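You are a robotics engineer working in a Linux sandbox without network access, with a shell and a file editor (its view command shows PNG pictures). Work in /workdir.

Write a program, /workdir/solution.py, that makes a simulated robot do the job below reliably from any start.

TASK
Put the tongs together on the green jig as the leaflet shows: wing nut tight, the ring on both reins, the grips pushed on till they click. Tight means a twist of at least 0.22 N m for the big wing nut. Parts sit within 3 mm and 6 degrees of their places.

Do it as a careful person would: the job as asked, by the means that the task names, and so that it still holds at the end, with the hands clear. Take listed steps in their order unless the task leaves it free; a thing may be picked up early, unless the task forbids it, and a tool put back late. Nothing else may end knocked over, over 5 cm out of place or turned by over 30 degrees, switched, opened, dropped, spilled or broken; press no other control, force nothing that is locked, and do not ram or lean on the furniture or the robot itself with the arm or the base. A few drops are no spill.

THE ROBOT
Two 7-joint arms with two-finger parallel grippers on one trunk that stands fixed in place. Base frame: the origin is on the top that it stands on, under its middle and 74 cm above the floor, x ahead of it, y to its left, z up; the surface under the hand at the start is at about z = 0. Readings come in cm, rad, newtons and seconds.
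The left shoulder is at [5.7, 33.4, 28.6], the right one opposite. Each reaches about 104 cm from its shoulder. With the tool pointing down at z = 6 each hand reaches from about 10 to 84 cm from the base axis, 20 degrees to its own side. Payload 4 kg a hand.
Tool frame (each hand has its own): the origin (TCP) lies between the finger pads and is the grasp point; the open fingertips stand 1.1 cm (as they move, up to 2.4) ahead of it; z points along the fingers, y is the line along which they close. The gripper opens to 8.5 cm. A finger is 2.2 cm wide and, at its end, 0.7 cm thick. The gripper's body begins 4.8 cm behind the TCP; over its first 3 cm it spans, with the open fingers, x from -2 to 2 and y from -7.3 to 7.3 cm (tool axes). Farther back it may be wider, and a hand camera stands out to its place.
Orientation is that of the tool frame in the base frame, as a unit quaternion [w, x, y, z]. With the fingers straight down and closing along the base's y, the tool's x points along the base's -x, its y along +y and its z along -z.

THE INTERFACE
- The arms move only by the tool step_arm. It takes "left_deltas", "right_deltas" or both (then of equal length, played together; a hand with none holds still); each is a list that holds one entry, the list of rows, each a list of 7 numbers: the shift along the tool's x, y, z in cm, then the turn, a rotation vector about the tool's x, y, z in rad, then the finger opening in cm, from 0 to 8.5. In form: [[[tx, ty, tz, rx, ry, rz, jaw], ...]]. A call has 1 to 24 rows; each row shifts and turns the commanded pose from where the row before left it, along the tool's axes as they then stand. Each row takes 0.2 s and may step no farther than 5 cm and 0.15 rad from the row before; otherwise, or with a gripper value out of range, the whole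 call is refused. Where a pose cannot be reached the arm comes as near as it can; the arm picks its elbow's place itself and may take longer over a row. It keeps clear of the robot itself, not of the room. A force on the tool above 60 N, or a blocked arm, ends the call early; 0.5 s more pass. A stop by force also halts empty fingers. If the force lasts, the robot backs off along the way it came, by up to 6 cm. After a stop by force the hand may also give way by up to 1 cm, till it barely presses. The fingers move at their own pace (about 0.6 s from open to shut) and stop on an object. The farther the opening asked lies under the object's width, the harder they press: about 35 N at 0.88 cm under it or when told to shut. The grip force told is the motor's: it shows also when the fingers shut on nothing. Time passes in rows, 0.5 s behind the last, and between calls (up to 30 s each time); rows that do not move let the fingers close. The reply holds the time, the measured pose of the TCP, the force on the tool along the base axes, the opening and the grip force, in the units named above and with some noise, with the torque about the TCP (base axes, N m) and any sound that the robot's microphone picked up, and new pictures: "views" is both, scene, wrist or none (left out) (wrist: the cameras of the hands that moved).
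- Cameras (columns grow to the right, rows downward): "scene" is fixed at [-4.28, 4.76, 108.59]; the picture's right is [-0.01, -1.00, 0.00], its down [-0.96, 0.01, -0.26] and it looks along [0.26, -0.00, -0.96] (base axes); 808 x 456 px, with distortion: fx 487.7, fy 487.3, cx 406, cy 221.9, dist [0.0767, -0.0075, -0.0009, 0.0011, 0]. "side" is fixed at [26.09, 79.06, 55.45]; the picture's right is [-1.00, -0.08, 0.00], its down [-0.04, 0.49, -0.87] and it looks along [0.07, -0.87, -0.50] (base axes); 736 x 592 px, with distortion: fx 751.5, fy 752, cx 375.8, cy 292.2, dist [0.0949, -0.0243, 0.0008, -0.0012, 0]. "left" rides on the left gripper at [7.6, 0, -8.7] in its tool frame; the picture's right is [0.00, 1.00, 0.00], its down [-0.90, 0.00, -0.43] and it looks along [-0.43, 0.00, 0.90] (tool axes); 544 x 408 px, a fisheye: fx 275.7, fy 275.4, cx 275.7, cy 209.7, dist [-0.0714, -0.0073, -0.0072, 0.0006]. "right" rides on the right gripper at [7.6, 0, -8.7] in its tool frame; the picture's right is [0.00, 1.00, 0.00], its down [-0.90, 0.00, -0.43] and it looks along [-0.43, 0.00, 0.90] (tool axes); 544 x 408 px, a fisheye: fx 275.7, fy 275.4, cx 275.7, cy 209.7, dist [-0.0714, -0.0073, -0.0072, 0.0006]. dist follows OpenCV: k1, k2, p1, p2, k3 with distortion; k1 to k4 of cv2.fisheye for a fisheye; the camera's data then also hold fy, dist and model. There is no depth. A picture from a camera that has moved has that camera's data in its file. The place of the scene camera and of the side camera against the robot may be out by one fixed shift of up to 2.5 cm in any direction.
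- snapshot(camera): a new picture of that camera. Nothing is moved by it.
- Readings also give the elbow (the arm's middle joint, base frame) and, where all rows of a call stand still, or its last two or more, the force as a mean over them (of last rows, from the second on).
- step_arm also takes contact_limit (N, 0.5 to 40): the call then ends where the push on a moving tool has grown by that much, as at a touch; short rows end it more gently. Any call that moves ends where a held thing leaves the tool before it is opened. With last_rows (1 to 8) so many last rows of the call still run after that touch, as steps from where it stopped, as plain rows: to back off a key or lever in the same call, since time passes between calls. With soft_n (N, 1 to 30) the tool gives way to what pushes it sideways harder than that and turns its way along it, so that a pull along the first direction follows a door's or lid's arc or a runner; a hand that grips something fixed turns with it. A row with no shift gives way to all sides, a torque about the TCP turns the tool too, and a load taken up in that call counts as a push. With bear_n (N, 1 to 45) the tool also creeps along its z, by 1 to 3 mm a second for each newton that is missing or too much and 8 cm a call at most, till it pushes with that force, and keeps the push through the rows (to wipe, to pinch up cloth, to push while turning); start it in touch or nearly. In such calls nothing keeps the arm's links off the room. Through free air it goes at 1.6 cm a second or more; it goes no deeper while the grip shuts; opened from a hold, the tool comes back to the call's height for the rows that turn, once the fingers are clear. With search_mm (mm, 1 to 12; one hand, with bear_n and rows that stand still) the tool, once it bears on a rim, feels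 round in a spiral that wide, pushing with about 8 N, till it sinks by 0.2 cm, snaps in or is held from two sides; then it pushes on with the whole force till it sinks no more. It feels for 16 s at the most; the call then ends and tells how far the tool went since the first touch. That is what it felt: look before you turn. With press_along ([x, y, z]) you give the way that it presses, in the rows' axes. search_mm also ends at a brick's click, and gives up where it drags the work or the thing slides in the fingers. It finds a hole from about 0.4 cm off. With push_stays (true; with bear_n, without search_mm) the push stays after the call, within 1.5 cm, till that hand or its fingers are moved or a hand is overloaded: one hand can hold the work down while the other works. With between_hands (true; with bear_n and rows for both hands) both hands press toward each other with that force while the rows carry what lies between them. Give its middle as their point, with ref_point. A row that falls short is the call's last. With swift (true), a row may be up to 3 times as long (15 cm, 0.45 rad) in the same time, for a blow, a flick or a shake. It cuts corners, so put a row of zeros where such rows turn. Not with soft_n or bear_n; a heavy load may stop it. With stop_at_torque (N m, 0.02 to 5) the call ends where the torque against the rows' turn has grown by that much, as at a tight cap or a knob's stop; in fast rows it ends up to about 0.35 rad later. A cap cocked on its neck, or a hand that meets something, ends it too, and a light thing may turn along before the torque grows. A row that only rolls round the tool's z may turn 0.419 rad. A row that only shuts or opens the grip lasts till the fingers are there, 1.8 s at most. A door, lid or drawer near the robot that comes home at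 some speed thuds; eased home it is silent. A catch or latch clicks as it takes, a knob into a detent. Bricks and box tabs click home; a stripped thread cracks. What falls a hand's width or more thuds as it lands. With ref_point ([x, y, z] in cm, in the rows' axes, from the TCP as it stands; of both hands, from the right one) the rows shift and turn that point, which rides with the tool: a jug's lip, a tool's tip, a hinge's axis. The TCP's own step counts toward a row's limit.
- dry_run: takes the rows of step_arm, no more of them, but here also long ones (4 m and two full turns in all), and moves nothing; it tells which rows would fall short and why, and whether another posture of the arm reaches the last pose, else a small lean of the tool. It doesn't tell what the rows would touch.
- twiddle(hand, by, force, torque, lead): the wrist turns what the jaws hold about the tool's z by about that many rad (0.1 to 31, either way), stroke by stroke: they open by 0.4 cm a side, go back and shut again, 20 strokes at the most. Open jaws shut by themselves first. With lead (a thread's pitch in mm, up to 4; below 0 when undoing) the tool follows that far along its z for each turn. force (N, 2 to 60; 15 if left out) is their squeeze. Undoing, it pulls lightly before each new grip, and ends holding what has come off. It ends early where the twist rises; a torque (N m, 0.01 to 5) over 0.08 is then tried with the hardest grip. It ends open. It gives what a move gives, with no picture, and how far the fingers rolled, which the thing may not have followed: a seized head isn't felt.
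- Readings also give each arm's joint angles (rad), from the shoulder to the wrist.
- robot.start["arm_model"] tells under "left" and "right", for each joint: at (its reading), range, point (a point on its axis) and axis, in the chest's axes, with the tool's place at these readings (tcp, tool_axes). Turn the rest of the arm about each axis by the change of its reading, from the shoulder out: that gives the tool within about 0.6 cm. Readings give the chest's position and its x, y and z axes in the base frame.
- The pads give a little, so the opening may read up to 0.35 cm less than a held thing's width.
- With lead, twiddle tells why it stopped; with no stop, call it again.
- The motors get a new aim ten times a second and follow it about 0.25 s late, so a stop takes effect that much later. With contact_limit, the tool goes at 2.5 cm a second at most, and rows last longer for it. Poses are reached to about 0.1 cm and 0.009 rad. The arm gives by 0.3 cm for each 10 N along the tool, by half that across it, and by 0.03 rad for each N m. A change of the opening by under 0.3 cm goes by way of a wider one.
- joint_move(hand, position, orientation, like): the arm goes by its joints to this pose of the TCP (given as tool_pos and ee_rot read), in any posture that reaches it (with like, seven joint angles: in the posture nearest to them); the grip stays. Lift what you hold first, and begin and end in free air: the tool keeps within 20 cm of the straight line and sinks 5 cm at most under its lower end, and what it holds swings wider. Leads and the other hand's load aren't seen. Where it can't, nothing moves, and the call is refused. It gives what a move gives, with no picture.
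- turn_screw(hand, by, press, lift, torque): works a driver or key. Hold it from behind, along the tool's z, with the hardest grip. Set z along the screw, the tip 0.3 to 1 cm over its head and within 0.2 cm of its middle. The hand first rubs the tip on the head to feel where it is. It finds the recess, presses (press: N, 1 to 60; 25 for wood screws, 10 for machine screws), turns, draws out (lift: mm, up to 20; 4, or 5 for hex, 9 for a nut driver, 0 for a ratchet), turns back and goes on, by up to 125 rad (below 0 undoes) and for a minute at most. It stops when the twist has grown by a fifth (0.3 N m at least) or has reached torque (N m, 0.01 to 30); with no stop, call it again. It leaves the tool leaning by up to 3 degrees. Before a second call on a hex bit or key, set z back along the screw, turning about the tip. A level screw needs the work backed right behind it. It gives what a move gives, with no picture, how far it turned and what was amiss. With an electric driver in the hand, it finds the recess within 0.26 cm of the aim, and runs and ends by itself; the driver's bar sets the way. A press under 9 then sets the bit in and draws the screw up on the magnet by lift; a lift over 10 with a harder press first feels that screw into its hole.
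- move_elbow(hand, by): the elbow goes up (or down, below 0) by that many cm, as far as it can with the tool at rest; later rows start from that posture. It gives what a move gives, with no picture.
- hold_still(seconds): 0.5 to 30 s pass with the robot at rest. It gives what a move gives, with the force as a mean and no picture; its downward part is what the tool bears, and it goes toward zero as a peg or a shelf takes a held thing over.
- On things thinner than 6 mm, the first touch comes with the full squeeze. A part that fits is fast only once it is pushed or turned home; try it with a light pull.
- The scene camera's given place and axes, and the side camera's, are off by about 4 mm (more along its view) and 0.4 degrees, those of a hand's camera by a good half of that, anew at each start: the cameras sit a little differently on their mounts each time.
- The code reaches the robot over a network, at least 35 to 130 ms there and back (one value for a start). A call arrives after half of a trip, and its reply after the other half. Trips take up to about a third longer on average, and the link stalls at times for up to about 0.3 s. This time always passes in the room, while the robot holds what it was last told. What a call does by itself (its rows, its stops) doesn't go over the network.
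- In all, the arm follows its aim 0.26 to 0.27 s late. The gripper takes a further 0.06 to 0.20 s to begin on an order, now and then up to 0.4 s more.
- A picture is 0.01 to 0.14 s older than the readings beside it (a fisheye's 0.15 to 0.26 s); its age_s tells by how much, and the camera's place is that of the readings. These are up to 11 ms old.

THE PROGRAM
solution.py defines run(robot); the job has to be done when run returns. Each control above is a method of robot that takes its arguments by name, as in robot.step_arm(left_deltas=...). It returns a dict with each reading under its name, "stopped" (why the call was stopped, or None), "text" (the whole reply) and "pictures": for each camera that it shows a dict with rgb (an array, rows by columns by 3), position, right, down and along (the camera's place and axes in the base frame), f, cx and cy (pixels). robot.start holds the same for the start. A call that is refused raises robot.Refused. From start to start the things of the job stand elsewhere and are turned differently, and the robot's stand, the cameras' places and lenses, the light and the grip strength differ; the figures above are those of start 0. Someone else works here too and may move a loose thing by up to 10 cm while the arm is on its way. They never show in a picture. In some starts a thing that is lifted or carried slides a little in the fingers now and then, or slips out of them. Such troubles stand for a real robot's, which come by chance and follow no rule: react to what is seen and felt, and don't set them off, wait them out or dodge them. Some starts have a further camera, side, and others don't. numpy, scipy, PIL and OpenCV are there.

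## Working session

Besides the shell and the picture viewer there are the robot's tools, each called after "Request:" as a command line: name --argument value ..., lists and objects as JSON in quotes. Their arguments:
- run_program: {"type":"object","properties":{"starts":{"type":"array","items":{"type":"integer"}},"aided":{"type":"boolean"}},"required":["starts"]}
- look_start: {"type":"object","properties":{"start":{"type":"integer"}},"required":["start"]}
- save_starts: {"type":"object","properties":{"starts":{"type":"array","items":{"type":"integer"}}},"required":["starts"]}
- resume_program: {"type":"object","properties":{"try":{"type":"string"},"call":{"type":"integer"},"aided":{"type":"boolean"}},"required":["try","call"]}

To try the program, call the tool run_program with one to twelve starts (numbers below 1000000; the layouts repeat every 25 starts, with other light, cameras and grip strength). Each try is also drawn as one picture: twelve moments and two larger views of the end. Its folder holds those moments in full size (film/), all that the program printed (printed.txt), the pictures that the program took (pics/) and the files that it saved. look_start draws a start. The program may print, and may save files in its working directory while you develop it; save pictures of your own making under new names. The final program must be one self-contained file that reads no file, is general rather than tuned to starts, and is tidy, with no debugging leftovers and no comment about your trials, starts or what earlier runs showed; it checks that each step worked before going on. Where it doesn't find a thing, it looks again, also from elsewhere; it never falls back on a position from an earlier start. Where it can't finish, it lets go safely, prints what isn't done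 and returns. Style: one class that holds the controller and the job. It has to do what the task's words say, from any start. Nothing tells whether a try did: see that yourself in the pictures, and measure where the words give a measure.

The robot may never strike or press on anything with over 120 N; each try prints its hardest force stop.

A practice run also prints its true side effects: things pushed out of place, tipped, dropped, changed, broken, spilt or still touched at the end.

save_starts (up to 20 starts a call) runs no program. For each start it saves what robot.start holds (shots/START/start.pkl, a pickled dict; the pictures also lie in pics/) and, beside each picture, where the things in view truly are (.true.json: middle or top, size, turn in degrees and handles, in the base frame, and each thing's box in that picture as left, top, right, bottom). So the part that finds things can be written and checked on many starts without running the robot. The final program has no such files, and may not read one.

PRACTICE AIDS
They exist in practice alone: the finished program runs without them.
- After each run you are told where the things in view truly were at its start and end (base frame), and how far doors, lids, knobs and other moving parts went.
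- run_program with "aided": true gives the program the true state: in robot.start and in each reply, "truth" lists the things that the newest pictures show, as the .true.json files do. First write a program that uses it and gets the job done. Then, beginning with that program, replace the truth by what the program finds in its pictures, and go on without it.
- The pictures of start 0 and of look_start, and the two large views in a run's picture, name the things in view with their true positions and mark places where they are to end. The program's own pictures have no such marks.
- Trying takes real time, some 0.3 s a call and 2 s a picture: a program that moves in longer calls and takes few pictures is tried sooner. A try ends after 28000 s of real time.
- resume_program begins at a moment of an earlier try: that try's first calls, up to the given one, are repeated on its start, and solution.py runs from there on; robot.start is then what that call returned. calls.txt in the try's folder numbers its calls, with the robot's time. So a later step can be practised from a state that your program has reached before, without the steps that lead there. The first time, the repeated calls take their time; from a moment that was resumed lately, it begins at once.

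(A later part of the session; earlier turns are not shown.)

```bash
cd /workdir; grep -n -A200 "LAID brass" runs/050_start84/log.txt | grep -v "fit v" | cut -c1-230 | head -150
```

```text
150:LAID brass washer [-16.61 -1.56 0.33|0.3 0.2 63.1]
151-SETBACK RuntimeError('the brass washer has left the fingers (laid down)')
152-STEP mount brass washer call 85 t 298 real 421 cpu 63
153-   #86 l join  [-16.78 -2.74 14.65|-0.1 0.0 90.1] e [-0.01  0.03  0.02] F [1.1 0.5 0.4] Tz 0.02 w 3.31 g0  
154-   #87 l step2  [-16.77 -2.72 14.63|-0.1 0.0 90.2] e [0.01 0.02 0.  ] F [ 0.4 -1.  -0.7] Tz -0.01 w 8.52 g0  
157-  spot v28 brass washer r2 [-16.76 -1.66 0.34|0.1 -6.2 89.6] q0.94 seen0.88 T[-16.78  -1.42   0.1 ] y6 t0
158-   #88 l join  [-16.73 -1.67 12.35|0.2 0.1 179.9] e [-0.   -0.03 -0.03] F [ 1.2  1.3 -0.4] Tz 0.03 w 8.52 g0  
159-   #89 l step2  [-16.74 -1.66 12.36|0.1 0.1 179.7] e [ 0.01 -0.02 -0.02] F [ 0.  -0.1  0.3] Tz 0.0 w 8.52 g0  
162-  spot v29 brass washer r2 [-16.52 -1.48 0.48|4.9 -0.1 89.7] q0.94 seen0.88 T[-16.78  -1.42   0.1 ] y6 t0
176- PICK brass washer left cost 7.3 open 4.1 out [-0. -0.]  grasp [0.83 0.48 2.74|0.0 52.0 30.0] goal [0.00 0.00 4.95|0.0 0.0 90.0]
177-   #90 l join  [-17.16 -0.66 12.30|-0.3 52.0 118.5] e [ 0.02 -0.   -0.03] F [-0.6 -0.5  0.1] Tz 0.03 w 8.52 g0  
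178-   #91 l step16 cont=6 [-17.14 -0.67 4.70|-0.2 51.9 118.4] e [ 0.01 -0.02 -0.04] F [-0.3 -0.5  0.9] Tz 0.0 w 4.18 g0  
179-   #92 l step2  [-17.15 -0.66 4.73|-0.2 51.9 118.4] e [ 0.02 -0.01 -0.01] F [ 0.  -0.1 -0.5] Tz 0.01 w 4.18 g0  
183-SETBACK RuntimeError('the brass washer is no longer where it was')
184-   #93 l step6  [-17.07 -0.78 12.33|-0.3 51.8 118.4] e [-0.1  -0.09 -0.  ] F [ 0.1 -0.6 -0.1] Tz 0.01 w 4.18 g0  
185-STEP mount brass washer call 93 t 337 real 473 cpu 77
186-   #94 l join  [-16.72 -1.54 12.40|0.2 0.0 90.0] e [-0.01  0.02  0.02] F [ 0.1  1.  -0.7] Tz -0.01 w 4.18 g0  
187-   #95 l step2  [-16.73 -1.53 12.38|0.2 0.0 90.1] e [-0.    0.03 -0.  ] F [-0.6  0.4 -0.2] Tz -0.01 w 8.53 g0  
190-  spot v31 brass washer r2 [-16.75 -1.67 0.34|-0.2 -5.6 93.9] q0.96 seen0.88 T[-16.78  -1.42   0.1 ] y6 t0
191-   #96 l join  [-16.76 -1.69 12.38|0.2 0.0 -179.9] e [-0.02  0.01 -0.  ] F [ 0.5 -0.5 -1.6] Tz 0.03 w 8.53 g0  
192-   #97 l step2  [-16.76 -1.68 12.39|0.2 0.0 179.9] e [-0.01  0.01  0.01] F [-0.4 -1.  -0.6] Tz 0.02 w 8.53 g0  
195-  spot v32 brass washer r2 [-16.56 -1.46 0.39|6.2 -0.9 91.2] q0.95 seen0.88 T[-16.78  -1.42   0.1 ] y6 t0
209- PICK brass washer right cost 8.3 open 4.1 out [0. 0.]  grasp [-0.83 -0.48 2.74|0.0 52.0 -150.0] goal [0.00 0.00 4.95|0.0 0.0 180.0]
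210-   #98 l join  [-38.96 0.43 30.00|-0.0 0.1 -90.0] e [-0.02 -0.02  0.  ] F [ 0.1 -0.3 -0.4] Tz -0.02 w 8.53 g0  
211-   #99 r join  [-16.19 -2.31 12.37|0.4 51.9 -56.3] e [0.02 0.02 0.04] F [ 0.5 -0.1 -1.2] Tz 0.02 w 8.51 g0  
212-   #100 r step16 cont=6 [-16.23 -2.29 4.70|0.2 52.0 -56.3] e [ 0.04  0.06 -0.04] F [-1.  -0.9  0.2] Tz -0.01 w 4.1 g0  
213-   #101 r step2  [-16.19 -2.30 4.66|0.2 52.0 -56.3] e [ 0.03  0.02 -0.08] F [ 0.3 -0.7  0.4] Tz 0.0 w 4.1 g0  
217-   #102 r step1  [-16.24 -2.22 4.70|0.2 52.0 -57.1] e [-0.01  0.01 -0.04] F [ 1.3 -0.3 -0.4] Tz -0.01 w 4.1 g0  
218-   #103 r step6 cont=5 [-16.19 -2.21 2.75|0.4 51.9 -57.1] e [-0.   -0.04  0.01] F [ 0.2  0.4 -0.2] Tz 0.02 w 4.1 g0  
219-   #104 r step12 cont=2.5 [-16.27 -2.18 2.25|0.2 52.0 -57.1] e [0.03 0.04 0.41] F [ 0.2 -1.1  0.2] Tz -0.02 w 4.1 g0  the force on the tool changed by as much as was asked; the commanded p
220-   #105 r step2  [-16.39 -2.30 2.54|0.1 52.1 -57.2] e [-0.12  0.12  0.29] F [-0.3  0.6  1.9] Tz 0.03 w 1.4 g0  the held thing left the tool; the commanded pose is now the measured o
221-SETBACK RuntimeError('the right hand did not get where it was sent (stopped in row 2 (right hand): the held thing left the tool; the commanded pose is now the measured one)')
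222-   #106 r step7  [-16.36 -2.43 12.37|0.1 52.1 -57.2] e [-0.13 -0.03  0.04] F [-0.1 -0.9 -0.3] Tz 0.04 w 1.4 g0  
223-STEP mount brass washer call 106 t 392 real 545 cpu 94
224-   #107 r join  [47.00 0.54 29.98|0.2 0.0 -90.2] e [-0.01  0.02 -0.02] F [-0.3  0.2  0. ] Tz 0.01 w 1.4 g0  
225-   #108 l join  [-16.72 -1.38 12.38|-0.2 0.1 90.3] e [ 0.02 -0.03 -0.  ] F [ 0.2 -0.2  0.6] Tz 0.02 w 8.53 g0  
226-   #109 l step2  [-16.72 -1.38 12.37|-0.2 0.1 89.8] e [ 0.02 -0.03 -0.01] F [-0.3 -0.2  0.1] Tz 0.01 w 8.53 g0  
229-  spot v34 brass washer r2 [-16.33 -1.48 0.40|0.8 -5.4 90.6] q0.94 seen0.87 T[-16.38  -1.22   0.1 ] y-5 t0
230-   #110 l join  [-16.32 -1.46 12.37|0.2 0.1 -179.9] e [ 0.02 -0.01 -0.01] F [-0.2 -0.5 -0.4] Tz 0.02 w 8.53 g0  
231-   #111 l step2  [-16.32 -1.46 12.38|0.2 0.1 -179.9] e [ 0.02 -0.01 -0.  ] F [ 0.3  0.2 -0.5] Tz 0.01 w 8.53 g0  
234-  spot v35 brass washer r2 [-16.11 -1.26 0.45|4.6 -0.3 90.3] q0.93 seen0.88 T[-16.38  -1.22   0.1 ] y-5 t0
248- PICK brass washer left cost 7.4 open 4.1 out [-0. -0.]  grasp [0.48 0.83 2.74|0.0 52.0 60.0] goal [0.00 0.00 4.95|0.0 0.0 60.0]
249-   #112 l join  [-17.13 -0.89 18.31|0.2 52.0 149.5] e [-0.07  0.02 -0.02] F [-0.5 -0.1  0.2] Tz -0.02 w 8.53 g0  
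250-   #113 l join  [-17.09 -0.87 12.34|0.4 51.9 149.4] e [-0.05 -0.02  0.01] F [ 0.3 -0.1  0.1] Tz 0.04 w 8.53 g0  
251-   #114 l step16 cont=6 [-17.08 -0.82 4.71|0.0 52.2 149.2] e [ 0.   -0.03 -0.03] F [ 0.4 -0.8  0.2] Tz 0.0 w 4.09 g0  
252-   #115 l step2  [-17.09 -0.82 4.74|-0.1 52.1 149.1] e [ 0.   -0.02  0.  ] F [ 0.1 -0.4 -0.3] Tz -0.01 w 4.09 g0  
256-   #116 l step1  [-17.18 -0.88 4.71|0.0 52.2 149.8] e [-0.09  0.04 -0.03] F [0.5 0.1 0. ] Tz 0.02 w 4.09 g0  
257-   #117 l step6 cont=5 [-17.21 -0.86 2.69|0.0 52.1 149.9] e [-0.07  0.07 -0.05] F [-1.   0.4 -0.6] Tz -0.02 w 4.09 g0  
258-   #118 l step12 cont=2.5 [-17.16 -0.74 2.24|0.0 52.1 149.9] e [0.05 0.02 0.4 ] F [-0.1  0.8  0.7] Tz 0.01 w 4.09 g0  the force on the tool changed by as much as was asked; the commanded p
259-   #119 l step2  [-17.16 -0.71 2.36|-0.2 52.2 149.7] e [0.03 0.   0.12] F [0.8 0.8 3.9] Tz 0.02 w 2.66 g30  
260-   #120 l step3  [-17.15 -0.77 3.69|-0.1 52.1 149.7] e [-0.03 -0.01 -0.05] F [ 0.7 -0.7 -0.7] Tz 0.02 w 2.66 g30 held [-16.27 -1.29 1.33|-0.1 0.0 89.8] 
261-   #121 l step6  [-17.07 -0.82 12.45|-0.2 52.1 149.8] e [-0.08 -0.09  0.09] F [0.3 0.3 0. ] Tz 0.02 w 2.66 g30 held [-16.18 -1.33 10.09|-0.1 -0.1 89.9] 
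262-   #122 l step2  [-17.07 -0.83 12.40|0.0 52.1 149.9] e [-0.09 -0.09  0.04] F [ 0.  -0.2 -0.2] Tz 0.01 w 2.66 g30 held [-16.19 -1.35 10.04|-0.1 0.1 89.9] 
263-  HOLD v37 brass washer [-0.91 -0.05 1.66|-118.7 26.0 -103.1] CHANGED [0.18 0.21 0.62|10.8 -6.3 -1.7] q [0.25 0.26 0.44 0.44 0.43] T (array([-1.28, -0.1 ,  1.94]), 1)
264-   #123 l join  [-0.57 0.92 12.61|0.9 64.2 121.9] e [-0.   -0.03 -0.05] F [-0.4 -0.3  0.5] Tz -0.01 w 2.66 g30 held [0.02 0.01 11.07|0.3 -0.1 60.0] 
265-   #124 l step5 cont=6 [-0.61 0.90 10.42|1.1 64.2 122.1] e [-0.02  0.01  0.03] F [ 0.7 -1.7  0.2] Tz 0.01 w 2.66 g30 held [-0.02 -0.01 8.88|0.3 -0.0 60.1] 
266-   #125 l step2  [-0.62 0.90 10.40|1.1 64.2 122.1] e [-0.02  0.02  0.01] F [ 0.5 -0.1  0.4] Tz -0.01 w 2.66 g30 held [-0.03 -0.01 8.86|0.3 -0.0 60.1] 
267-  HOLD v38 brass washer [-0.91 -0.05 1.66|-118.7 26.0 -103.1] SAME q [0.73] T (array([-1.28, -0.04,  1.95]), 12)
268-   #126 l step1  [-0.62 0.91 10.40|1.1 64.2 122.1] e [-0.01  0.02  0.01] F [-0.1 -0.1  0.5] Tz 0.0 w 2.66 g30 held [-0.03 -0.00 8.86|0.3 -0.0 60.1] 
269-   #128 l step2  [-0.58 0.88 9.86|1.1 64.2 122.1] e [-0.01  0.01 -0.01] F [-0.3 -0.1 -0.1] Tz -0.03 w 3.31 g0  
270-   #128 l step22 cont=3 [-0.58 0.88 9.86|1.1 64.2 122.1] e [-0.04 -0.02  3.87] F [-0.3 -0.1 -0.1] Tz -0.03 w 3.31 g0  
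271-SETBACK RuntimeError('the brass washer has left the fingers')
272-   #129 l step2  [-0.59 0.97 12.77|0.9 64.1 122.1] e [0.08 0.02 0.12] F [0.8 0.6 0.1] Tz 0.02 w 3.31 g0  
273-STEP mount brass washer call 129 t 463 real 635 cpu 108
274-   #130 l join  [-0.01 0.01 15.07|-0.1 -0.1 90.3] e [0.01 0.01 0.  ] F [0.5 0.2 0.3] Tz -0.02 w 3.31 g0  
275-   #131 l step2  [-0.01 0.01 15.07|-0.1 -0.1 90.3] e [0.01 0.01 0.  ] F [-0.7 -0.1 -0.5] Tz 0.01 w 8.51 g0  
277-   #132 l join  [-0.00 0.01 15.06|0.2 -0.0 -179.9] e [ 0.01  0.   -0.01] F [ 0.2 -0.1 -0.2] Tz -0.02 w 8.52 g0  
278-   #133 l step2  [-0.00 -0.00 15.04|0.1 -0.1 -179.9] e [-0.    0.   -0.03] F [0.2 0.  0.4] Tz 0.03 w 8.52 g0  
280-   #134 l join  [0.01 0.02 15.06|0.1 -0.2 -90.0] e [ 0.02 -0.01 -0.01] F [ 0.  -0.2 -0.6] Tz 0.04 w 8.52 g0  
281-   #135 l step2  [0.01 0.02 15.05|0.1 -0.2 -90.0] e [ 0.02 -0.01 -0.02] F [0.1 0.7 0. ] Tz 0.0 w 8.52 g0  
283-   #136 l join  [-0.03 0.02 15.05|-0.2 -0.0 -0.3] e [ 0.02  0.03 -0.02] F [-0.3  1.1 -0.6] Tz 0.01 w 8.52 g0  
284-   #137 l step2  [-0.03 0.03 15.06|-0.2 -0.0 -0.3] e [ 0.03  0.03 -0.01] F [ 0.2  0.1 -0.1] Tz -0.02 w 8.52 g0  
286-   #138 l join  [0.01 -0.04 14.66|0.1 -0.2 90.3] e [-0.02  0.02  0.04] F [0.6 0.8 1. ] Tz 0.01 w 8.52 g0  
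287-   #139 l step2  [0.01 -0.04 14.66|0.1 -0.2 90.3] e [-0.02  0.02  0.04] F [0.6 0.1 0. ] Tz -0.02 w 8.52 g0  
290-  spot v43 brass washer r2 [0.24 -0.24 7.72|-0.5 12.8 93.6] q0.19 seen0.88 T[0.82 0.5  6.2 ] y21 t78
291-  spot v43 brass washer r13 [0.68 1.05 5.33|1.7 3.5 99.8] q0.21 seen0.70 T[0.82 0.5  6.2 ] y21 t78
292-   #140 l join  [0.01 -0.02 14.57|0.1 -0.1 -179.8] e [ 0.    0.02 -0.05] F [ 0.7 -0.5 -0.2] Tz -0.01 w 8.52 g0  
293-   #141 l step2  [-0.00 -0.02 14.57|0.1 -0.1 -179.8] e [ 0.    0.03 -0.05] F [ 0.1 -0.4 -0.9] Tz -0.02 w 8.52 g0  
296-  spot v44 brass washer r2 [0.59 0.47 5.68|-19.2 -15.1 90.2] q0.54 seen0.78 T[0.82 0.5  6.2 ] y21 t78
297-  spot v44 brass washer r13 [0.59 0.47 5.68|-19.2 -15.1 90.2] q0.54 seen0.78 T[0.82 0.5  6.2 ] y21 t78
305-   #142 l join  [0.60 0.42 15.79|0.1 -0.1 -89.9] e [-0.02 -0.04  0.  ] F [ 0.   0.9 -0.1] Tz 0.01 w 8.52 g0  
306-   #143 l step2  [0.60 0.42 15.79|0.1 -0.1 -89.9] e [-0.02 -0.04  0.  ] F [-0.4  0.2 -0.3] Tz 0.0 w 8.52 g0  
309-  spot v45 brass washer r2 [0.82 0.16 5.61|-0.9 3.6 97.9] q0.38 seen0.76 T[0.82 0.5  6.2 ] y21 t78
310-  spot v45 brass washer r13 [0.82 0.16 5.61|-0.9 3.6 97.9] q0.38 seen0.76 T[0.82 0.5  6.2 ] y21 t78
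320-   #144 l join  [-39.04 0.47 29.98|0.1 -0.0 -89.8] e [ 0.02  0.06 -0.02] F [ 0.5 -0.5  0.4] Tz 0.0 w 8.52 g0  
321-  spot v46 brass washer  [29.46 2.52 2.21|-0.3 1.0 92.9] q0.46 seen0.87 T[0.82 0.5  6.2 ] y21 t78
322-   #146 r join  [47.00 0.54 29.98|0.2 0.0 -90.2] e [-0.01  0.02 -0.02] F [0.1 0.5 1. ] Tz -0.01 w 1.4 g0  
323-   #147 r step2  [47.00 0.54 29.98|0.2 0.0 -90.2] e [-0.01  0.02 -0.02] F [-0.7  0.6 -0.2] Tz -0.03 w 1.4 g0  
324-  spot v47 brass washer  [0.36 0.41 5.48|9.9 0.3 90.2] q0.83 seen0.76 T[0.82 0.5  6.2 ] y21 t78
325-   #148 l join  [0.41 0.44 15.64|-0.1 0.1 135.2] e [ 0.02 -0.03  0.04] F [0.5 0.3 0.1] Tz 0.01 w 8.52 g0  
326-   #149 l step2  [0.39 0.46 15.64|-0.1 0.0 135.4] e [ 0.04 -0.01  0.04] F [ 0.1  0.  -0.4] Tz 0.01 w 8.52 g0  
329-  spot v48 brass washer r2 [-0.82 1.35 4.10|3.4 -1.6 95.5] q0.34 seen0.33 T[0.82 0.5  6.2 ] y21 t78
330-  spot v48 brass washer r13 [-0.77 1.31 3.99|0.8 -0.2 87.1] q0.33 seen0.30 T[0.82 0.5  6.2 ] y21 t78
331-   #150 l join  [0.40 0.40 15.59|-0.0 0.1 -135.0] e [-0.02 -0.02 -0.01] F [-0.2 -0.1 -0.4] Tz -0.01 w 8.52 g0  
332-   #151 l step2  [0.42 0.39 15.57|0.1 0.1 -135.0] e [-0.03 -0.04 -0.03] F [-0.4  0.9  0.3] Tz 0.02 w 8.52 g0  
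335-  spot v49 brass washer r2 [0.98 0.20 5.36|1.9 -2.4 84.2] q0.45 seen0.81 T[0.82 0.5  6.2 ] y21 t78
336-  spot v49 brass washer r13 [0.22 0.08 5.68|4.6 -4.3 85.1] q0.42 seen0.76 T[0.82 0.5  6.2 ] y21 t78
344-   #152 l join  [0.12 0.44 15.59|0.3 0.0 -44.8] e [0.02 0.   0.01] F [ 0.4  0.  -0.4] Tz -0.02 w 8.52 g0  
345-   #153 l step2  [0.11 0.44 15.59|0.3 0.0 -44.9] e [0.02 0.01 0.01] F [ 0.4  1.9 -0.2] Tz -0.01 w 8.52 g0  
348-  spot v50 brass washer r2 [-0.19 1.65 6.34|6.7 -3.8 89.6] q0.17 seen0.85 T[0.82 0.5  6.2 ] y21 t78
349-  spot v50 brass washer r13 [9.73 -11.10 2.07|-7.2 5.9 96.2] q0.37 seen0.87 T[0.82 0.5  6.2 ] y21 t78
```

```bash
cd /workdir; grep -n -A45 "LAID steel" runs/050_start86/log.txt | cut -c1-200
```

```text
293:LAID steel washer [-14.03 4.78 2.14|0.1 -0.1 75.3]
294-SETBACK RuntimeError('the steel washer has left the fingers (laid down)')
295-STEP mount steel washer call 153 t 528 real 736 cpu 120
296-   #154 l join  [-11.47 5.07 14.66|0.0 -0.3 135.2] e [-0.01  0.03  0.04] F [ 0.5 -0.3 -0.3] Tz 0.03 w 3.0 g0  
297-   #155 l step2  [-11.48 5.07 14.66|-0.1 -0.2 135.2] e [-0.01  0.04  0.04] F [-0.5  0.2 -0.6] Tz 0.0 w 8.5 g0  
298-  fit v45 steel washer [-11.50 5.22 4.48|0.5 -0.7 80.0] d [0.12 0.10 -0.02|0.4 -0.6 4.7] q0.08 seen0.88 T[-14.29   4.71   1.9 ] y33 t28
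299-  fit v45 steel washer [-11.84 4.73 4.46|0.4 -0.8 74.1] d [-0.44 0.31 -0.04|0.3 -0.8 -1.2] q0.23 seen0.87 T[-14.29   4.71   1.9 ] y33 t28
300-  spot v45 steel washer r2 [-13.34 4.14 3.92|-14.6 4.2 85.9] q0.39 seen0.87 T[-14.29   4.71   1.9 ] y33 t28
301-  spot v45 steel washer r13 [-14.08 4.60 2.09|-14.8 4.1 83.4] q0.70 seen0.87 T[-14.29   4.71   1.9 ] y33 t28
302-   #156 l join  [-14.18 4.58 12.37|0.2 0.1 -135.1] e [-0.03  0.07 -0.01] F [ 0.6 -0.1  0.4] Tz 0.02 w 8.5 g0  
303-   #157 l step2  [-14.17 4.59 12.38|0.2 0.1 -135.1] e [-0.02  0.06 -0.  ] F [ 0.5 -0.1 -0.4] Tz 0.02 w 8.5 g0  
304-  fit v46 steel washer [-14.14 4.86 2.09|-22.7 5.1 85.3] d [0.25 0.09 0.04|-8.0 0.5 2.1] q0.82 seen0.88 T[-14.29   4.71   1.9 ] y33 t28
305-  fit v46 steel washer [-14.14 4.85 2.09|-22.7 4.9 84.6] d [0.25 0.09 0.03|-8.0 0.5 1.4] q0.82 seen0.88 T[-14.29   4.71   1.9 ] y33 t28
306-  spot v46 steel washer r2 [-14.15 4.86 2.08|-16.5 4.6 95.5] q0.78 seen0.87 T[-14.29   4.71   1.9 ] y33 t28
307-  fit v45 steel washer [-11.38 5.07 4.82|0.5 -1.8 61.5] d [0.01 -0.06 0.32|0.4 -1.8 -13.8] q0.05 seen0.87 T[-14.29   4.71   1.9 ] y33 t28
308-  fit v45 steel washer [-10.83 5.32 4.31|1.8 1.0 72.7] d [0.39 -0.52 -0.19|1.8 1.1 -2.6] q0.07 seen0.88 T[-14.29   4.71   1.9 ] y33 t28
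309-  fit v45 steel washer [-14.25 4.72 1.66|-21.7 4.7 80.7] d [0.13 0.29 -0.37|-6.7 1.3 -2.4] q0.77 seen0.87 T[-14.29   4.71   1.9 ] y33 t28
310-  fit v45 steel washer [-14.25 4.72 1.66|-21.8 4.7 80.5] d [0.13 0.28 -0.36|-6.8 1.4 -2.7] q0.77 seen0.87 T[-14.29   4.71   1.9 ] y33 t28
311-  fit v45 steel washer [-14.25 4.72 1.64|-21.9 6.4 84.3] d [-0.10 0.26 -0.38|0.8 1.6 -0.4] q0.78 seen0.88 T[-14.29   4.71   1.9 ] y33 t28
312-  fit v45 steel washer [-14.25 4.72 1.66|-22.6 6.1 84.6] d [-0.11 0.26 -0.37|0.2 1.2 -0.2] q0.77 seen0.88 T[-14.29   4.71   1.9 ] y33 t28
313-  fit v45 steel washer [-14.66 4.53 0.00|0.0 0.0 82.8] d [-0.24 0.35 -0.00|0.0 -0.0 -2.8] q0.96 seen0.14 T[-14.29   4.71   1.9 ] y33 t28
314-  fit v46 peg board [-14.93 2.51 0.00|0.0 0.0 -141.3] d [0.04 -0.10 0.00|0.0 0.0 0.0] q0.67 seen1.00 T[-14.89   2.51   1.4 ] y39 t0
315-  fit v46 peg board [-14.93 2.52 0.00|0.0 0.0 -141.3] d [0.04 -0.10 0.00|0.0 0.0 0.0] q0.67 seen1.00 T[-14.89   2.51   1.4 ] y39 t0
316-SETBACK RuntimeError('there is no way to take the steel washer')
317-STEP mount steel washer call 157 t 542 real 775 cpu 142
318-   #158 l join  [-14.65 4.52 12.37|-0.3 -0.0 134.9] e [-0.01 -0.01 -0.01] F [-0.6 -0.5  0.1] Tz 0.01 w 8.5 g0  
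319-   #159 l step2  [-14.66 4.52 12.38|-0.3 -0.0 134.9] e [-0.01  0.   -0.  ] F [ 0.   0.4 -0.2] Tz 0.0 w 8.5 g0  
320-  fit v47 steel washer [-14.31 4.68 1.03|-0.6 -1.1 87.8] d [0.43 -0.04 0.03|-0.6 -1.1 5.0] q0.57 seen0.61 T[-14.29   4.71   1.9 ] y33 t28
321-  fit v47 steel washer [-14.44 4.88 0.99|-10.2 1.5 81.7] d [0.61 0.12 -0.01|-10.2 1.5 -1.1] q0.66 seen0.67 T[-14.29   4.71   1.9 ] y33 t28
322-  spot v47 steel washer r2 [-14.12 4.55 2.00|-17.1 6.2 95.7] q0.74 seen0.87 T[-14.29   4.71   1.9 ] y33 t28
323-   #160 l join  [-14.19 4.57 12.35|0.3 -0.0 -135.2] e [ 0.01  0.03 -0.03] F [ 0.   1.1 -0.4] Tz 0.01 w 8.5 g0  
324-   #161 l step2  [-14.19 4.57 12.34|0.3 -0.0 -135.2] e [ 0.01  0.03 -0.04] F [-0.2 -0.5  0.3] Tz 0.0 w 8.5 g0  
325-  fit v48 steel washer [-14.12 4.86 2.11|-23.2 7.6 92.7] d [0.29 -0.08 0.12|-5.8 2.2 -2.5] q0.82 seen0.87 T[-14.29   4.71   1.9 ] y33 t28
326-  fit v48 steel washer [-14.12 4.85 2.11|-23.3 7.4 92.5] d [0.28 -0.08 0.12|-5.9 2.1 -2.7] q0.82 seen0.87 T[-14.29   4.71   1.9 ] y33 t28
327-  spot v48 steel washer r2 [-14.12 4.86 2.07|-16.3 5.0 95.6] q0.77 seen0.87 T[-14.29   4.71   1.9 ] y33 t28
328-  fit v47 steel washer [-14.61 4.54 -0.00|-0.1 0.2 83.5] d [0.02 -0.04 -0.00|-0.1 0.2 0.7] q0.98 seen0.11 T[-14.29   4.71   1.9 ] y33 t28
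329-  fit v47 steel washer [-14.61 4.54 -0.00|-0.1 0.2 83.1] d [0.02 -0.04 -0.00|-0.1 0.2 0.3] q0.98 seen0.11 T[-14.29   4.71   1.9 ] y33 t28
330-  fit v47 steel washer [-14.22 4.68 1.64|-18.9 7.5 93.7] d [0.18 0.18 -0.31|-1.6 1.8 -1.5] q0.79 seen0.83 T[-14.29   4.71   1.9 ] y33 t28
331-  fit v47 steel washer [-14.21 4.68 1.64|-18.9 7.5 92.8] d [0.18 0.18 -0.31|-1.5 2.1 -2.4] q0.79 seen0.83 T[-14.29   4.71   1.9 ] y33 t28
332-  fit v47 steel washer [-14.21 4.68 1.66|-19.9 7.3 92.5] d [-0.11 0.28 -0.39|3.4 -0.1 -0.0] q0.79 seen0.84 T[-14.29   4.71   1.9 ] y33 t28
333-  fit v47 steel washer [-14.22 4.69 1.64|-19.9 7.3 90.8] d [-0.10 0.29 -0.40|3.6 0.6 -1.6] q0.78 seen0.84 T[-14.29   4.71   1.9 ] y33 t28
334-  fit v47 steel washer [-14.61 4.55 0.00|0.0 0.0 84.2] d [0.00 -0.00 0.00|-0.0 0.0 0.8] q0.98 seen0.11 T[-14.29   4.71   1.9 ] y33 t28
335-  fit v48 peg board [-14.91 2.51 0.00|0.0 0.0 -141.3] d [-0.01 0.02 0.00|0.0 0.0 -0.0] q0.68 seen1.00 T[-14.89   2.51   1.4 ] y39 t0
336-  fit v48 peg board [-14.91 2.51 0.00|0.0 0.0 -141.3] d [-0.01 0.02 0.00|0.0 0.0 -0.0] q0.68 seen1.00 T[-14.89   2.51   1.4 ] y39 t0
337-SETBACK RuntimeError('there is no way to take the steel washer')
338-STEP mount steel washer call 161 t 574 real 822 cpu 163
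```

```bash
cd /workdir; for s in 78 84 86; do grep -B5 "no longer" runs/050_start$s/log.txt | cut -c1-200; echo; done; grep -n -A400 "LAID brass" runs/050_start84/log.txt | grep -v "fit v" | cut -c1-230 | sed -n 150,260p
```

```text
   #92 l step16 cont=6 [-9.73 -10.61 4.65|0.2 52.2 128.3] e [-0.02 -0.06 -0.09] F [ 0.3 -0.4 -0.2] Tz -0.03 w 4.15 g0  
   #93 l step2  [-9.75 -10.62 4.68|0.2 52.2 128.3] e [-0.03 -0.04 -0.06] F [-0.5  0.9 -0.2] Tz 0.01 w 4.15 g0  
  fit v30 brass washer [-9.21 -11.33 0.00|0.0 -0.0 98.6] d [0.02 0.01 -0.00|0.0 0.0 0.2] q0.25 seen0.87 T[ -9.2 -11.3   0.1] y52 t0
  fit v30 brass washer [-9.21 -11.33 0.00|0.0 -0.0 98.5] d [-0.09 -0.05 0.00|0.0 0.0 0.2] q0.25 seen0.87 T[ -9.2 -11.3   0.1] y52 t0
  fit v30 brass washer [-9.21 -11.33 0.00|0.0 -0.0 98.4] d [0.13 0.07 -0.00|0.0 0.0 0.1] q0.25 seen0.87 T[ -9.2 -11.3   0.1] y52 t0
SETBACK RuntimeError('the brass washer is no longer where it was')

   #91 l step16 cont=6 [-17.14 -0.67 4.70|-0.2 51.9 118.4] e [ 0.01 -0.02 -0.04] F [-0.3 -0.5  0.9] Tz 0.0 w 4.18 g0  
   #92 l step2  [-17.15 -0.66 4.73|-0.2 51.9 118.4] e [ 0.02 -0.01 -0.01] F [ 0.  -0.1 -0.5] Tz 0.01 w 4.18 g0  
  fit v30 brass washer [-16.72 -1.48 0.00|0.0 0.0 88.2] d [0.05 0.02 0.00|0.0 -0.0 -0.5] q0.28 seen0.88 T[-16.78  -1.42   0.1 ] y6 t0
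  fit v30 brass washer [-16.72 -1.48 0.00|0.0 0.0 88.3] d [-0.05 -0.04 -0.00|0.0 -0.0 -0.4] q0.28 seen0.88 T[-16.78  -1.42   0.1 ] y6 t0
  fit v30 brass washer [-16.72 -1.48 0.00|0.0 0.0 87.9] d [0.16 0.09 0.00|0.0 -0.0 -0.8] q0.28 seen0.88 T[-16.78  -1.42   0.1 ] y6 t0
SETBACK RuntimeError('the brass washer is no longer where it was')

   #93 l step16 cont=6 [-11.50 -0.85 4.74|0.1 51.9 124.4] e [-0.03 -0.04  0.  ] F [0.2 0.  0.5] Tz -0.03 w 4.09 g0  
   #94 l step2  [-11.50 -0.86 4.74|0.1 51.9 124.4] e [-0.04 -0.04  0.  ] F [-0.3 -0.9  0.4] Tz 0.02 w 4.09 g0  
  fit v30 brass washer [-11.04 -1.63 0.00|0.0 -0.0 93.1] d [-0.01 0.04 -0.00|-0.0 -0.0 -1.2] q0.32 seen0.87 T[-10.99  -1.59   0.1 ] y35 t0
  fit v30 brass washer [-11.04 -1.63 0.00|0.0 -0.0 93.4] d [-0.11 -0.02 0.00|-0.0 -0.0 -0.9] q0.31 seen0.87 T[-10.99  -1.59   0.1 ] y35 t0
  fit v30 brass washer [-11.04 -1.63 0.00|0.0 -0.0 93.5] d [0.10 0.10 -0.00|-0.0 -0.0 -0.8] q0.31 seen0.87 T[-10.99  -1.59   0.1 ] y35 t0
SETBACK RuntimeError('the brass washer is no longer where it was')

432-   #190 r step1  [0.79 0.13 11.33|-0.1 -15.7 180.0] e [-0.03 -0.05  0.02] F [ 0.5 -0.1 -0.7] Tz -0.01 w 2.58 g30 held [0.04 0.12 8.87|0.1 0.0 30.0] 
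433-   #191 r step22 cont=3 [0.69 0.15 9.77|-0.0 -15.7 179.8] e [-0.01  0.05  2.86] F [-0.8  1.   0.1] Tz 0.02 w 2.58 g30 held [-0.06 0.14 7.31|0.1 0.0 29.9] the force on the tool changed by as much as was asked; the commanded p
434-   #192 r step2 bear=4 sear=4 [0.08 0.24 8.65|-0.1 -15.7 180.0] e [ 0.09  0.61 -1.12] F [-0.1  1.   1.1] Tz 0.01 w 2.58 g30 held [-0.67 0.23 6.19|0.1 0.0 30.0] it sank and bears again, or is held from two sides; the commanded 
435-   #193 r step2 bear=4 sear=4 [0.12 0.46 8.49|-0.5 -16.4 178.7] e [ 0.22 -0.04 -0.16] F [1.3 5.3 4.1] Tz 0.01 w 2.58 g30 held [-0.66 0.48 6.04|0.8 0.5 28.6]  the right tool went since the first touch=[0.21, -0.1, -0.14]
436-   #194 r step10 cont=6 [0.40 0.27 11.10|0.1 -15.9 178.6] e [-0.19 -0.28 -0.2 ] F [ 0.9 -0.4  0.4] Tz 0.0 w 2.58 g30 held [-0.35 0.27 8.64|0.1 0.3 28.7] 
437-   #195 r step2  [0.39 0.27 11.10|-0.0 -15.9 178.6] e [-0.19 -0.27 -0.2 ] F [-0.6  0.   0. ] Tz 0.0 w 2.58 g30 held [-0.36 0.28 8.64|0.2 0.2 28.7] 
438-  HOLD v61 brass washer [0.01 0.01 2.76|172.1 13.5 -31.0] CHANGED [0.00 -0.00 -0.20|0.0 0.0 0.0] q [ 0.23  0.33  0.29 -0.14  0.27] T (array([-0.3 , -0.  ,  2.48]), 126)
439-   #196 r step1  [0.93 -0.28 11.37|0.0 -15.1 179.9] e [-0.15 -0.19 -0.14] F [-0.5  0.8  0.9] Tz -0.01 w 2.58 g30 held [0.21 -0.29 8.70|-0.2 -0.4 30.0] 
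440-   #197 r step22 cont=3 [0.89 -0.30 9.80|0.0 -15.1 179.9] e [-0.17 -0.15  2.69] F [1.1 0.9 0.2] Tz 0.01 w 2.58 g30 held [0.17 -0.31 7.13|-0.2 -0.4 30.0] the force on the tool changed by as much as was asked; the commanded p
441-   #198 r step2 bear=4 sear=4 [0.55 -0.17 9.72|0.3 -14.9 179.8] e [ 0.13  0.34 -0.08] F [-0.8 -1.2  3.5] Tz -0.01 w 2.58 g30 held [-0.16 -0.20 7.05|-0.6 -0.5 29.9]  the right tool went since the first touch=[0.11, 0.39, -0.07]
442-   #199 r step2 bear=4 sear=4 [0.41 -0.52 9.76|0.3 -15.1 -179.5] e [-0.35  0.14  0.04] F [ 0.  -2.1  5.1] Tz 0.01 w 2.58 g30 held [-0.31 -0.55 7.09|-0.4 -0.3 30.7]  the right tool went since the first touch=[-0.38, 0.13, 0.05]
443-   #200 r step6 cont=6 [0.35 -0.68 11.35|0.4 -15.1 -179.5] e [-0.16  0.06 -0.17] F [ 0.1 -0.1 -0.4] Tz 0.01 w 2.58 g30 held [-0.37 -0.72 8.68|-0.6 -0.2 30.7] 
444-   #201 r step2  [0.35 -0.69 11.31|0.4 -15.1 -179.5] e [-0.17  0.06 -0.21] F [ 0.1 -0.1 -0.1] Tz 0.01 w 2.58 g29 held [-0.37 -0.73 8.64|-0.6 -0.2 30.7] 
445-  HOLD v62 brass washer [0.04 0.00 2.88|172.1 13.5 -31.0] CHANGED [0.00 0.01 -0.12|-0.0 0.0 -0.0] q [0.2  0.25 0.22 0.04 0.21] T (array([-0.39, -0.02,  2.5 ]), 131)
446-   #202 r step1  [0.53 -0.07 11.45|0.1 -15.7 179.8] e [-0.08  0.06 -0.19] F [0.4 0.1 0.1] Tz -0.02 w 2.58 g30 held [-0.22 -0.08 8.67|-0.0 0.1 29.9] 
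447-   #203 r step22 cont=3 [0.46 -0.05 9.66|0.0 -15.6 179.8] e [-0.06  0.13  2.42] F [-0.9  0.9  0.6] Tz 0.02 w 2.58 g30 held [-0.28 -0.06 6.87|0.0 -0.0 29.9] the force on the tool changed by as much as was asked; the commanded p
448-   #204 r step2 bear=4 sear=4 [0.59 -0.34 9.14|0.0 -15.9 179.8] e [-0.29 -0.13 -0.52] F [0.1 1.1 1.4] Tz -0.02 w 2.58 g30 held [-0.17 -0.35 6.36|0.2 0.3 29.9] it sank and bears again, or is held from two sides; the commanded p
449-   #205 r step2 bear=4 sear=4 [0.30 -0.31 8.48|-0.2 -16.0 179.8] e [ 0.03  0.29 -0.66] F [-0.5  1.1  1.2] Tz 0.02 w 2.58 g30 held [-0.46 -0.30 5.70|0.4 0.2 29.8] it sank and bears again, or is held from two sides; the commande
450-   #206 r step11 cont=6 [0.27 -0.34 11.67|-0.2 -16.0 179.9] e [-0.03  0.03  0.04] F [-0.3 -0.1 -0.3] Tz 0.01 w 2.58 g30 held [-0.49 -0.33 8.89|0.4 0.2 29.9] 
451-   #207 r step2  [0.28 -0.35 11.64|-0.2 -16.0 179.8] e [-0.04  0.02  0.01] F [-0.2  0.   0.3] Tz 0.01 w 2.58 g30 held [-0.48 -0.34 8.86|0.4 0.2 29.8] 
452-  HOLD v63 brass washer [0.04 0.00 2.88|172.1 13.5 -31.0] SAME q [0.29] T (array([-0.4 , -0.04,  2.45]), 132)
453-   #208 r step1  [0.83 0.02 11.64|0.3 -15.5 179.8] e [0.01 0.06 0.  ] F [ 0.3  1.5 -0.3] Tz 0.03 w 2.58 g29 held [0.09 0.00 8.85|-0.2 0.0 29.9] 
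454-   #209 r step22 cont=3 [0.90 -0.01 9.66|0.3 -15.5 179.8] e [-0.02 -0.01  2.42] F [0.9 0.5 0.3] Tz -0.03 w 2.58 g30 held [0.16 -0.03 6.87|-0.2 0.0 29.9] the force on the tool changed by as much as was asked; the commanded p
455-   #210 r step2 bear=4 sear=4 [0.89 0.06 9.63|0.2 -15.8 178.8] e [ 0.07  0.01 -0.03] F [-0.9 -0.2  4.3] Tz -0.03 w 2.58 g30 held [0.14 0.06 6.85|-0.0 0.2 28.9]  the right tool went since the first touch=[0.01, 0.0, -0.04]
456-   #211 r step2 bear=4 sear=4 [0.88 0.09 9.64|0.3 -15.7 -178.9] e [0.03 0.01 0.01] F [-0.6 -0.1  3. ] Tz 0.03 w 2.58 g30 held [0.13 0.06 6.86|-0.1 0.2 31.2]  the right tool went since the first touch=[0.04, 0.01, 0.01]
457-   #212 r step7 cont=6 [0.90 0.23 11.53|0.2 -15.7 -179.9] e [ 0.14 -0.02 -0.1 ] F [0.  0.7 0.4] Tz 0.03 w 2.58 g30 held [0.15 0.21 8.75|-0.1 0.2 30.2] 
458-   #213 r step2  [0.90 0.22 11.50|0.2 -15.7 -179.9] e [ 0.13 -0.02 -0.13] F [-0.4  0.3 -0.3] Tz 0.01 w 2.58 g30 held [0.15 0.20 8.72|-0.1 0.2 30.2] 
459-  HOLD v64 brass washer [0.04 0.00 2.88|172.1 13.5 -31.0] SAME q [0.29] T (array([-0.35,  0.01,  2.38]), 132)
460-   #214 r step1  [0.61 0.41 11.51|-0.3 -15.8 178.7] e [ 0.2  -0.07 -0.13] F [-0.2 -0.6  0.2] Tz -0.01 w 2.58 g30 held [-0.14 0.44 8.73|0.4 -0.0 28.7] 
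461-   #215 r step22 cont=3 [0.43 0.33 9.69|-0.4 -16.0 178.9] e [0.12 0.11 2.45] F [1.  0.3 0.4] Tz 0.01 w 2.58 g29 held [-0.33 0.36 6.91|0.6 0.1 28.9] the force on the tool changed by as much as was asked; the commanded p
462-   #216 r step2 bear=4 sear=4 [0.45 0.05 9.05|0.0 -15.6 178.8] e [-0.28 -0.02 -0.64] F [-1.   2.7 -0.7] Tz 0.05 w 2.58 g30 held [-0.29 0.06 6.26|0.0 -0.0 28.9] it sank and bears again, or is held from two sides; the commanded 
463-   #217 r step2 bear=4 sear=4 [0.15 0.49 8.42|-0.2 -16.2 179.7] e [ 0.44  0.3  -0.63] F [-0.7  0.3  0.8] Tz 0.02 w 2.58 g30 held [-0.62 0.50 5.64|0.5 0.4 29.7] it sank and bears again, or is held from two sides; the commanded 
464-   #218 r step11 cont=6 [0.21 0.54 11.68|-0.3 -16.3 179.6] e [ 0.05 -0.06  0.05] F [ 0.8  0.4 -0.1] Tz -0.01 w 2.58 g30 held [-0.56 0.55 8.90|0.6 0.4 29.6] 
465-   #219 r step2  [0.20 0.54 11.66|-0.3 -16.3 179.6] e [ 0.05 -0.05  0.03] F [0.2 0.4 0. ] Tz 0.02 w 2.58 g29 held [-0.57 0.55 8.88|0.6 0.4 29.6] 
466-  HOLD v65 brass washer [0.04 0.00 2.88|172.1 13.5 -31.0] SAME q [0.24] T (array([-0.4 , -0.04,  2.47]), 136)
467-   #220 r step1  [1.02 -0.16 11.65|0.1 -15.7 179.6] e [ 0.03 -0.08  0.01] F [-0.4  0.1 -1. ] Tz 0.03 w 2.58 g30 held [0.27 -0.17 8.87|-0.0 0.1 29.7] 
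468-   #221 r step22 cont=3 [0.98 -0.10 9.65|0.1 -15.7 179.6] e [ 0.09 -0.04  2.41] F [1.3 1.  0.8] Tz -0.02 w 2.58 g30 held [0.23 -0.11 6.87|-0.0 0.1 29.7] the force on the tool changed by as much as was asked; the commanded p
469-   #222 r step2 bear=4 sear=4 [0.96 -0.03 9.61|-0.2 -15.7 -179.0] e [ 0.07  0.02 -0.04] F [1.1 0.  4.7] Tz 0.01 w 2.58 g30 held [0.21 -0.04 6.83|0.3 -0.1 31.0]  the right tool went since the first touch=[0.06, 0.02, -0.01]
470-   #223 r step2 bear=4 sear=4 [0.96 -0.02 9.61|0.1 -15.9 179.9] e [0.01 0.   0.  ] F [ 2.1 -0.7  4.3] Tz -0.04 w 2.58 g30 held [0.21 -0.03 6.83|0.1 0.2 30.0]  the right tool went since the first touch=[0.02, 0.0, 0.0]
471-   #224 r step7 cont=6 [0.95 -0.01 11.41|0.1 -15.9 179.9] e [ 0.01  0.01 -0.22] F [ 0.1 -1.1 -0.9] Tz -0.01 w 2.58 g30 held [0.20 -0.02 8.63|0.1 0.2 30.0] 
472-SETBACK RuntimeError('the brass washer does not go into its place')
473-   #225 r step2  [0.96 -0.01 11.39|0.2 -15.8 179.9] e [ 0.01  0.   -0.24] F [-0.5 -0.3  0.2] Tz 0.0 w 2.58 g30 held [0.21 -0.02 8.61|-0.0 0.2 30.0] 
474-  HOLD v66 brass washer [0.04 0.00 2.88|172.1 13.5 -31.0] SAME q [0.25] T (array([-0.41, -0.01,  2.39]), 136)
475-   #226 r step6  [0.13 0.26 10.96|-1.5 14.9 -163.2] e [-0.09  0.09 -0.1 ] F [-0.1  1.4 -0.2] Tz -0.04 w 2.58 g30 held [0.85 0.55 8.19|-15.1 -26.9 50.5] 
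476-   #227 r step10 cont=3 [0.14 0.22 10.25|-1.4 14.8 -163.2] e [-0.13  0.08  1.19] F [-0.7  2.4  0.1] Tz -0.02 w 2.58 g30 held [0.86 0.51 7.47|-15.1 -26.8 50.4] the force on the tool changed by as much as was asked; the commande
477-   #228 r step2  [0.26 0.25 10.23|-1.4 14.8 -163.2] e [ 0.03 -0.12 -0.02] F [ 0.5  0.5 -1.1] Tz -0.01 w 4.08 g0  
478-   #229 r step2  [0.30 0.28 12.60|-1.5 15.1 -163.2] e [ 0.06 -0.16  0.  ] F [ 0.1  0.4 -0.4] Tz 0.01 w 4.08 g0  
479-STEP mount brass washer call 229 t 965 real 1344 cpu 196
480-   #230 r join  [47.02 0.54 29.99|-0.2 -0.0 -90.3] e [-0.01  0.   -0.01] F [0.4 0.  0.2] Tz -0.02 w 4.08 g0  
481-   #231 l join  [0.01 0.01 15.05|-0.1 -0.2 90.1] e [ 0.01 -0.01 -0.02] F [0.4 0.3 0.6] Tz -0.01 w 8.49 g0  
482-   #232 l step2  [-0.00 -0.00 15.03|-0.1 -0.1 90.1] e [-0.    0.   -0.04] F [ 0.4 -0.8 -0.8] Tz 0.02 w 8.51 g0  
484-   #233 l join  [-0.00 0.05 15.02|0.1 -0.1 -179.9] e [ 0.05  0.   -0.05] F [ 0.1 -0.3 -0.2] Tz 0.0 w 8.51 g0  
485-   #234 l step2  [-0.01 0.06 15.01|0.1 -0.1 -179.9] e [ 0.06  0.01 -0.06] F [-0.7 -0.3  0.1] Tz -0.01 w 8.51 g0  
487-   #235 l join  [0.02 0.02 15.05|0.1 -0.2 -89.8] e [ 0.02 -0.02 -0.02] F [-0.3  0.   0.3] Tz 0.01 w 8.51 g0  
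488-   #236 l step2  [0.01 0.02 15.05|0.1 -0.2 -89.8] e [ 0.02 -0.01 -0.02] F [-0.4  0.   0.3] Tz 0.01 w 8.51 g0  
490-   #237 l join  [0.04 0.03 15.08|-0.2 -0.1 0.2] e [ 0.03 -0.04  0.01] F [ 1.  -0.3 -0.2] Tz 0.01 w 8.51 g0  
491-   #238 l step2  [0.04 0.02 15.06|-0.2 -0.1 0.2] e [ 0.02 -0.04 -0.01] F [-0.9  0.   0. ] Tz 0.01 w 8.51 g0  
493-   #239 l join  [0.83 0.55 17.54|0.0 0.1 90.2] e [ 0.06 -0.03 -0.04] F [ 0.4 -0.5  0.4] Tz -0.01 w 8.51 g0  
494-   #240 l step2  [0.83 0.54 17.54|0.0 0.0 90.2] e [ 0.05 -0.03 -0.04] F [-0.3  0.4  0.3] Tz 0.03 w 8.51 g0  
497-  spot v71 brass washer r2 [1.13 -0.87 4.03|-0.3 -0.3 95.1] q0.16 seen0.41 T[-5.39  4.99  0.7 ] y76 t155
498-  spot v71 brass washer r13 [-5.26 4.87 0.55|-18.1 5.4 86.5] q0.83 seen0.86 T[-5.39  4.99  0.7 ] y76 t155
499-   #241 l join  [-5.28 4.86 12.36|0.2 0.0 179.9] e [-0.02 -0.02 -0.02] F [-0.4  0.9  0.9] Tz 0.04 w 8.47 g0  
500-   #242 l step2  [-5.28 4.87 12.39|0.2 0.0 179.9] e [-0.01 -0.02  0.01] F [ 0.2 -0.8  0. ] Tz 0.01 w 8.53 g0  
503-  spot v72 brass washer r2 [-5.24 4.94 0.63|-16.3 7.4 86.8] q0.84 seen0.87 T[-5.39  4.99  0.7 ] y76 t155
511- PICK brass washer left cost 6.0 open 4.1 out [-0. -0.]  grasp [0.07 0.12 2.93|0.0 32.6 60.0] goal [0.00 0.00 4.95|0.0 0.0 90.0]
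512-   #243 l join  [-6.30 5.40 18.39|-4.9 52.0 143.2] e [ 0.   -0.    0.03] F [-0.6 -0.2  1. ] Tz 0.02 w 8.53 g0  
513-   #244 l join  [-6.31 5.39 12.38|-5.3 52.0 142.5] e [-0.01  0.01  0.02] F [0.  0.1 0.9] Tz 0.0 w 8.53 g0  
514-   #245 l step15 cont=6 [-6.33 5.40 5.19|-5.3 51.8 142.5] e [ 0.    0.03 -0.  ] F [-1.1 -0.2  0. ] Tz 0.01 w 4.13 g0  
515-   #246 l step2  [-6.35 5.41 5.21|-5.3 51.8 142.5] e [0.01 0.05 0.02] F [0.3 0.  0.2] Tz 0.01 w 4.13 g0  
519-   #247 l step1  [-6.18 5.24 5.19|-5.2 51.8 144.5] e [-0.04 -0.   -0.  ] F [-0.2 -0.4 -0.5] Tz 0.02 w 4.13 g0  
520-   #248 l step6 cont=5 [-6.25 5.21 3.18|-5.4 51.8 144.5] e [-0.07  0.07 -0.01] F [0.1 0.4 0. ] Tz -0.01 w 4.13 g0  
521-   #249 l step12 cont=2.5 [-6.24 5.32 2.40|-5.2 51.8 144.5] e [0.04 0.06 0.11] F [-0.2 -0.9  1.6] Tz 0.0 w 4.17 g0  the force on the tool changed by as much as was asked; the commanded p
522-   #250 l step2  [-6.27 5.32 2.45|-5.0 51.8 144.6] e [0.   0.03 0.05] F [-1.3  0.8  2.4] Tz 0.0 w 2.77 g30  
523-   #251 l step4  [-6.14 5.31 3.83|-5.3 51.8 144.4] e [-0.01 -0.1  -0.07] F [-1.1  0.4 -0.8] Tz 0.01 w 2.77 g29 held [-5.07 4.78 1.86|-18.4 6.6 86.9] 
524-   #252 l step6  [-6.18 5.28 12.34|-5.3 51.8 144.4] e [-0.04 -0.06 -0.07] F [0.6 1.  0.8] Tz -0.02 w 2.77 g29 held [-5.11 4.75 10.37|-18.4 6.6 86.9] 
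525-   #253 l step2  [-6.17 5.27 12.29|-5.2 51.8 144.5] e [-0.05 -0.07 -0.12] F [-0.4  0.4  0. ] Tz 0.0 w 2.77 g30 held [-5.10 4.75 10.32|-18.4 6.6 87.0] 
526-  HOLD v74 brass washer [-0.48 0.00 1.61|-141.9 19.5 -113.3] CHANGED [-0.00 0.01 0.64|8.3 -4.6 -0.3] q [0.59 0.56 0.56 0.59 0.68 0.59 0.67 0.6  0.67] T (array([-0.75, -0.04,  1.79]), 155)
527-   #254 l join  [-0.61 0.36 12.50|-0.4 42.2 149.7] e [ 0.   -0.01 -0.01] F [-0.4  0.3  0.1] Tz 0.01 w 2.77 g30 held [0.02 0.01 10.99|-0.1 -0.1 90.0] 
528-   #255 l step5 cont=6 [-0.56 0.32 10.30|-0.3 42.3 149.6] e [-0.04 -0.06 -0.07] F [-0.7  0.5 -0.6] Tz 0.01 w 2.77 g30 held [0.07 -0.04 8.79|-0.1 0.0 89.8] 
529-   #256 l step2  [-0.57 0.35 10.33|-0.4 42.2 149.7] e [-0.01 -0.05 -0.04] F [-0.8 -0.1  0. ] Tz -0.07 w 2.77 g29 held [0.06 -0.00 8.82|-0.1 -0.1 90.0] 
530-  HOLD v75 brass washer [-0.48 0.00 1.61|-141.9 19.5 -113.3] SAME q [0.88] T (array([-0.82, -0.01,  1.73]), 164)
531-   #257 l step1  [-0.57 0.35 10.33|-0.4 42.2 149.7] e [-0.01 -0.05 -0.04] F [-0.2  0.   0.3] Tz 0.02 w 2.77 g30 held [0.06 -0.00 8.82|-0.1 -0.1 90.0] 
532-   #258 l step22 cont=3 [-0.59 0.31 7.44|-0.4 42.2 149.7] e [-0.05 -0.03  1.47] F [-0.3 -0.1 -0.1] Tz 0.05 w 2.77 g30 held [0.04 -0.04 5.93|-0.1 -0.1 90.0] the force on the tool changed by as much as was asked; the commanded p
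533-   #259 l step2  [-0.59 0.31 7.43|-0.4 42.2 149.7] e [ 0.    0.   -0.01] F [-0.9 -0.2 -0.3] Tz 0.01 w 3.27 g0  
534-   #260 l step4  [-0.62 0.36 12.62|-0.4 42.1 149.7] e [0.05 0.03 0.11] F [ 0.  -0.4  0.5] Tz -0.01 w 3.27 g0  
535-   #261 l step2  [-0.64 0.35 12.59|-0.4 42.2 149.7] e [0.04 0.05 0.08] F [-0.1 -0.1 -1. ] Tz -0.04 w 8.51 g0  
537-STEP mount upper half call 261 t 1074 real 1457 cpu 214
538-   #262 l join  [-2.39 -15.75 12.61|0.2 0.1 90.0] e [0.   0.04 0.03] F [-0.9 -0.8  0. ] Tz -0.01 w 8.5 g0  
539-   #263 l step2  [-2.40 -15.74 12.60|0.3 0.2 90.1] e [0.01 0.05 0.02] F [ 0.3 -0.1  0.7] Tz 0.0 w 8.5 g0  
542-  spot v77 upper half r2 [-6.44 -17.90 2.58|0.0 0.0 8.7] q0.64 seen0.88 T[ 8.22 -0.49  5.1 ] y0 t90 T[  1.54 -16.1    2.6 ] y129 t90
543-  spot v77 upper half r13 [-6.44 -17.90 2.58|0.0 0.0 8.8] q0.64 seen0.88 T[ 8.22 -0.49  5.1 ] y0 t90 T[  1.54 -16.1    2.6 ] y129 t90
546- PICK upper half left cost 2.2 open 2.6 out [-0.  0.]  grasp [6.60 2.03 1.53|0.0 0.0 10.0] goal [0.00 0.00 5.08|0.0 0.0 0.0]
547-   #264 l join  [-0.22 -14.95 12.35|0.1 0.2 18.6] e [-0.06 -0.01 -0.03] F [ 0.  -0.1  0.2] Tz 0.02 w 8.49 g0  
548-   #265 l step11 cont=6 [-0.22 -14.88 7.09|0.1 0.3 18.6] e [ 0.01 -0.01 -0.04] F [-0.2  0.5  0.5] Tz 0.03 w 2.61 g0  
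549-   #266 l step2  [-0.22 -14.88 7.10|0.1 0.2 18.6] e [ 0.01 -0.01 -0.03] F [-0.2  0.1  0.8] Tz -0.01 w 2.61 g0  
```

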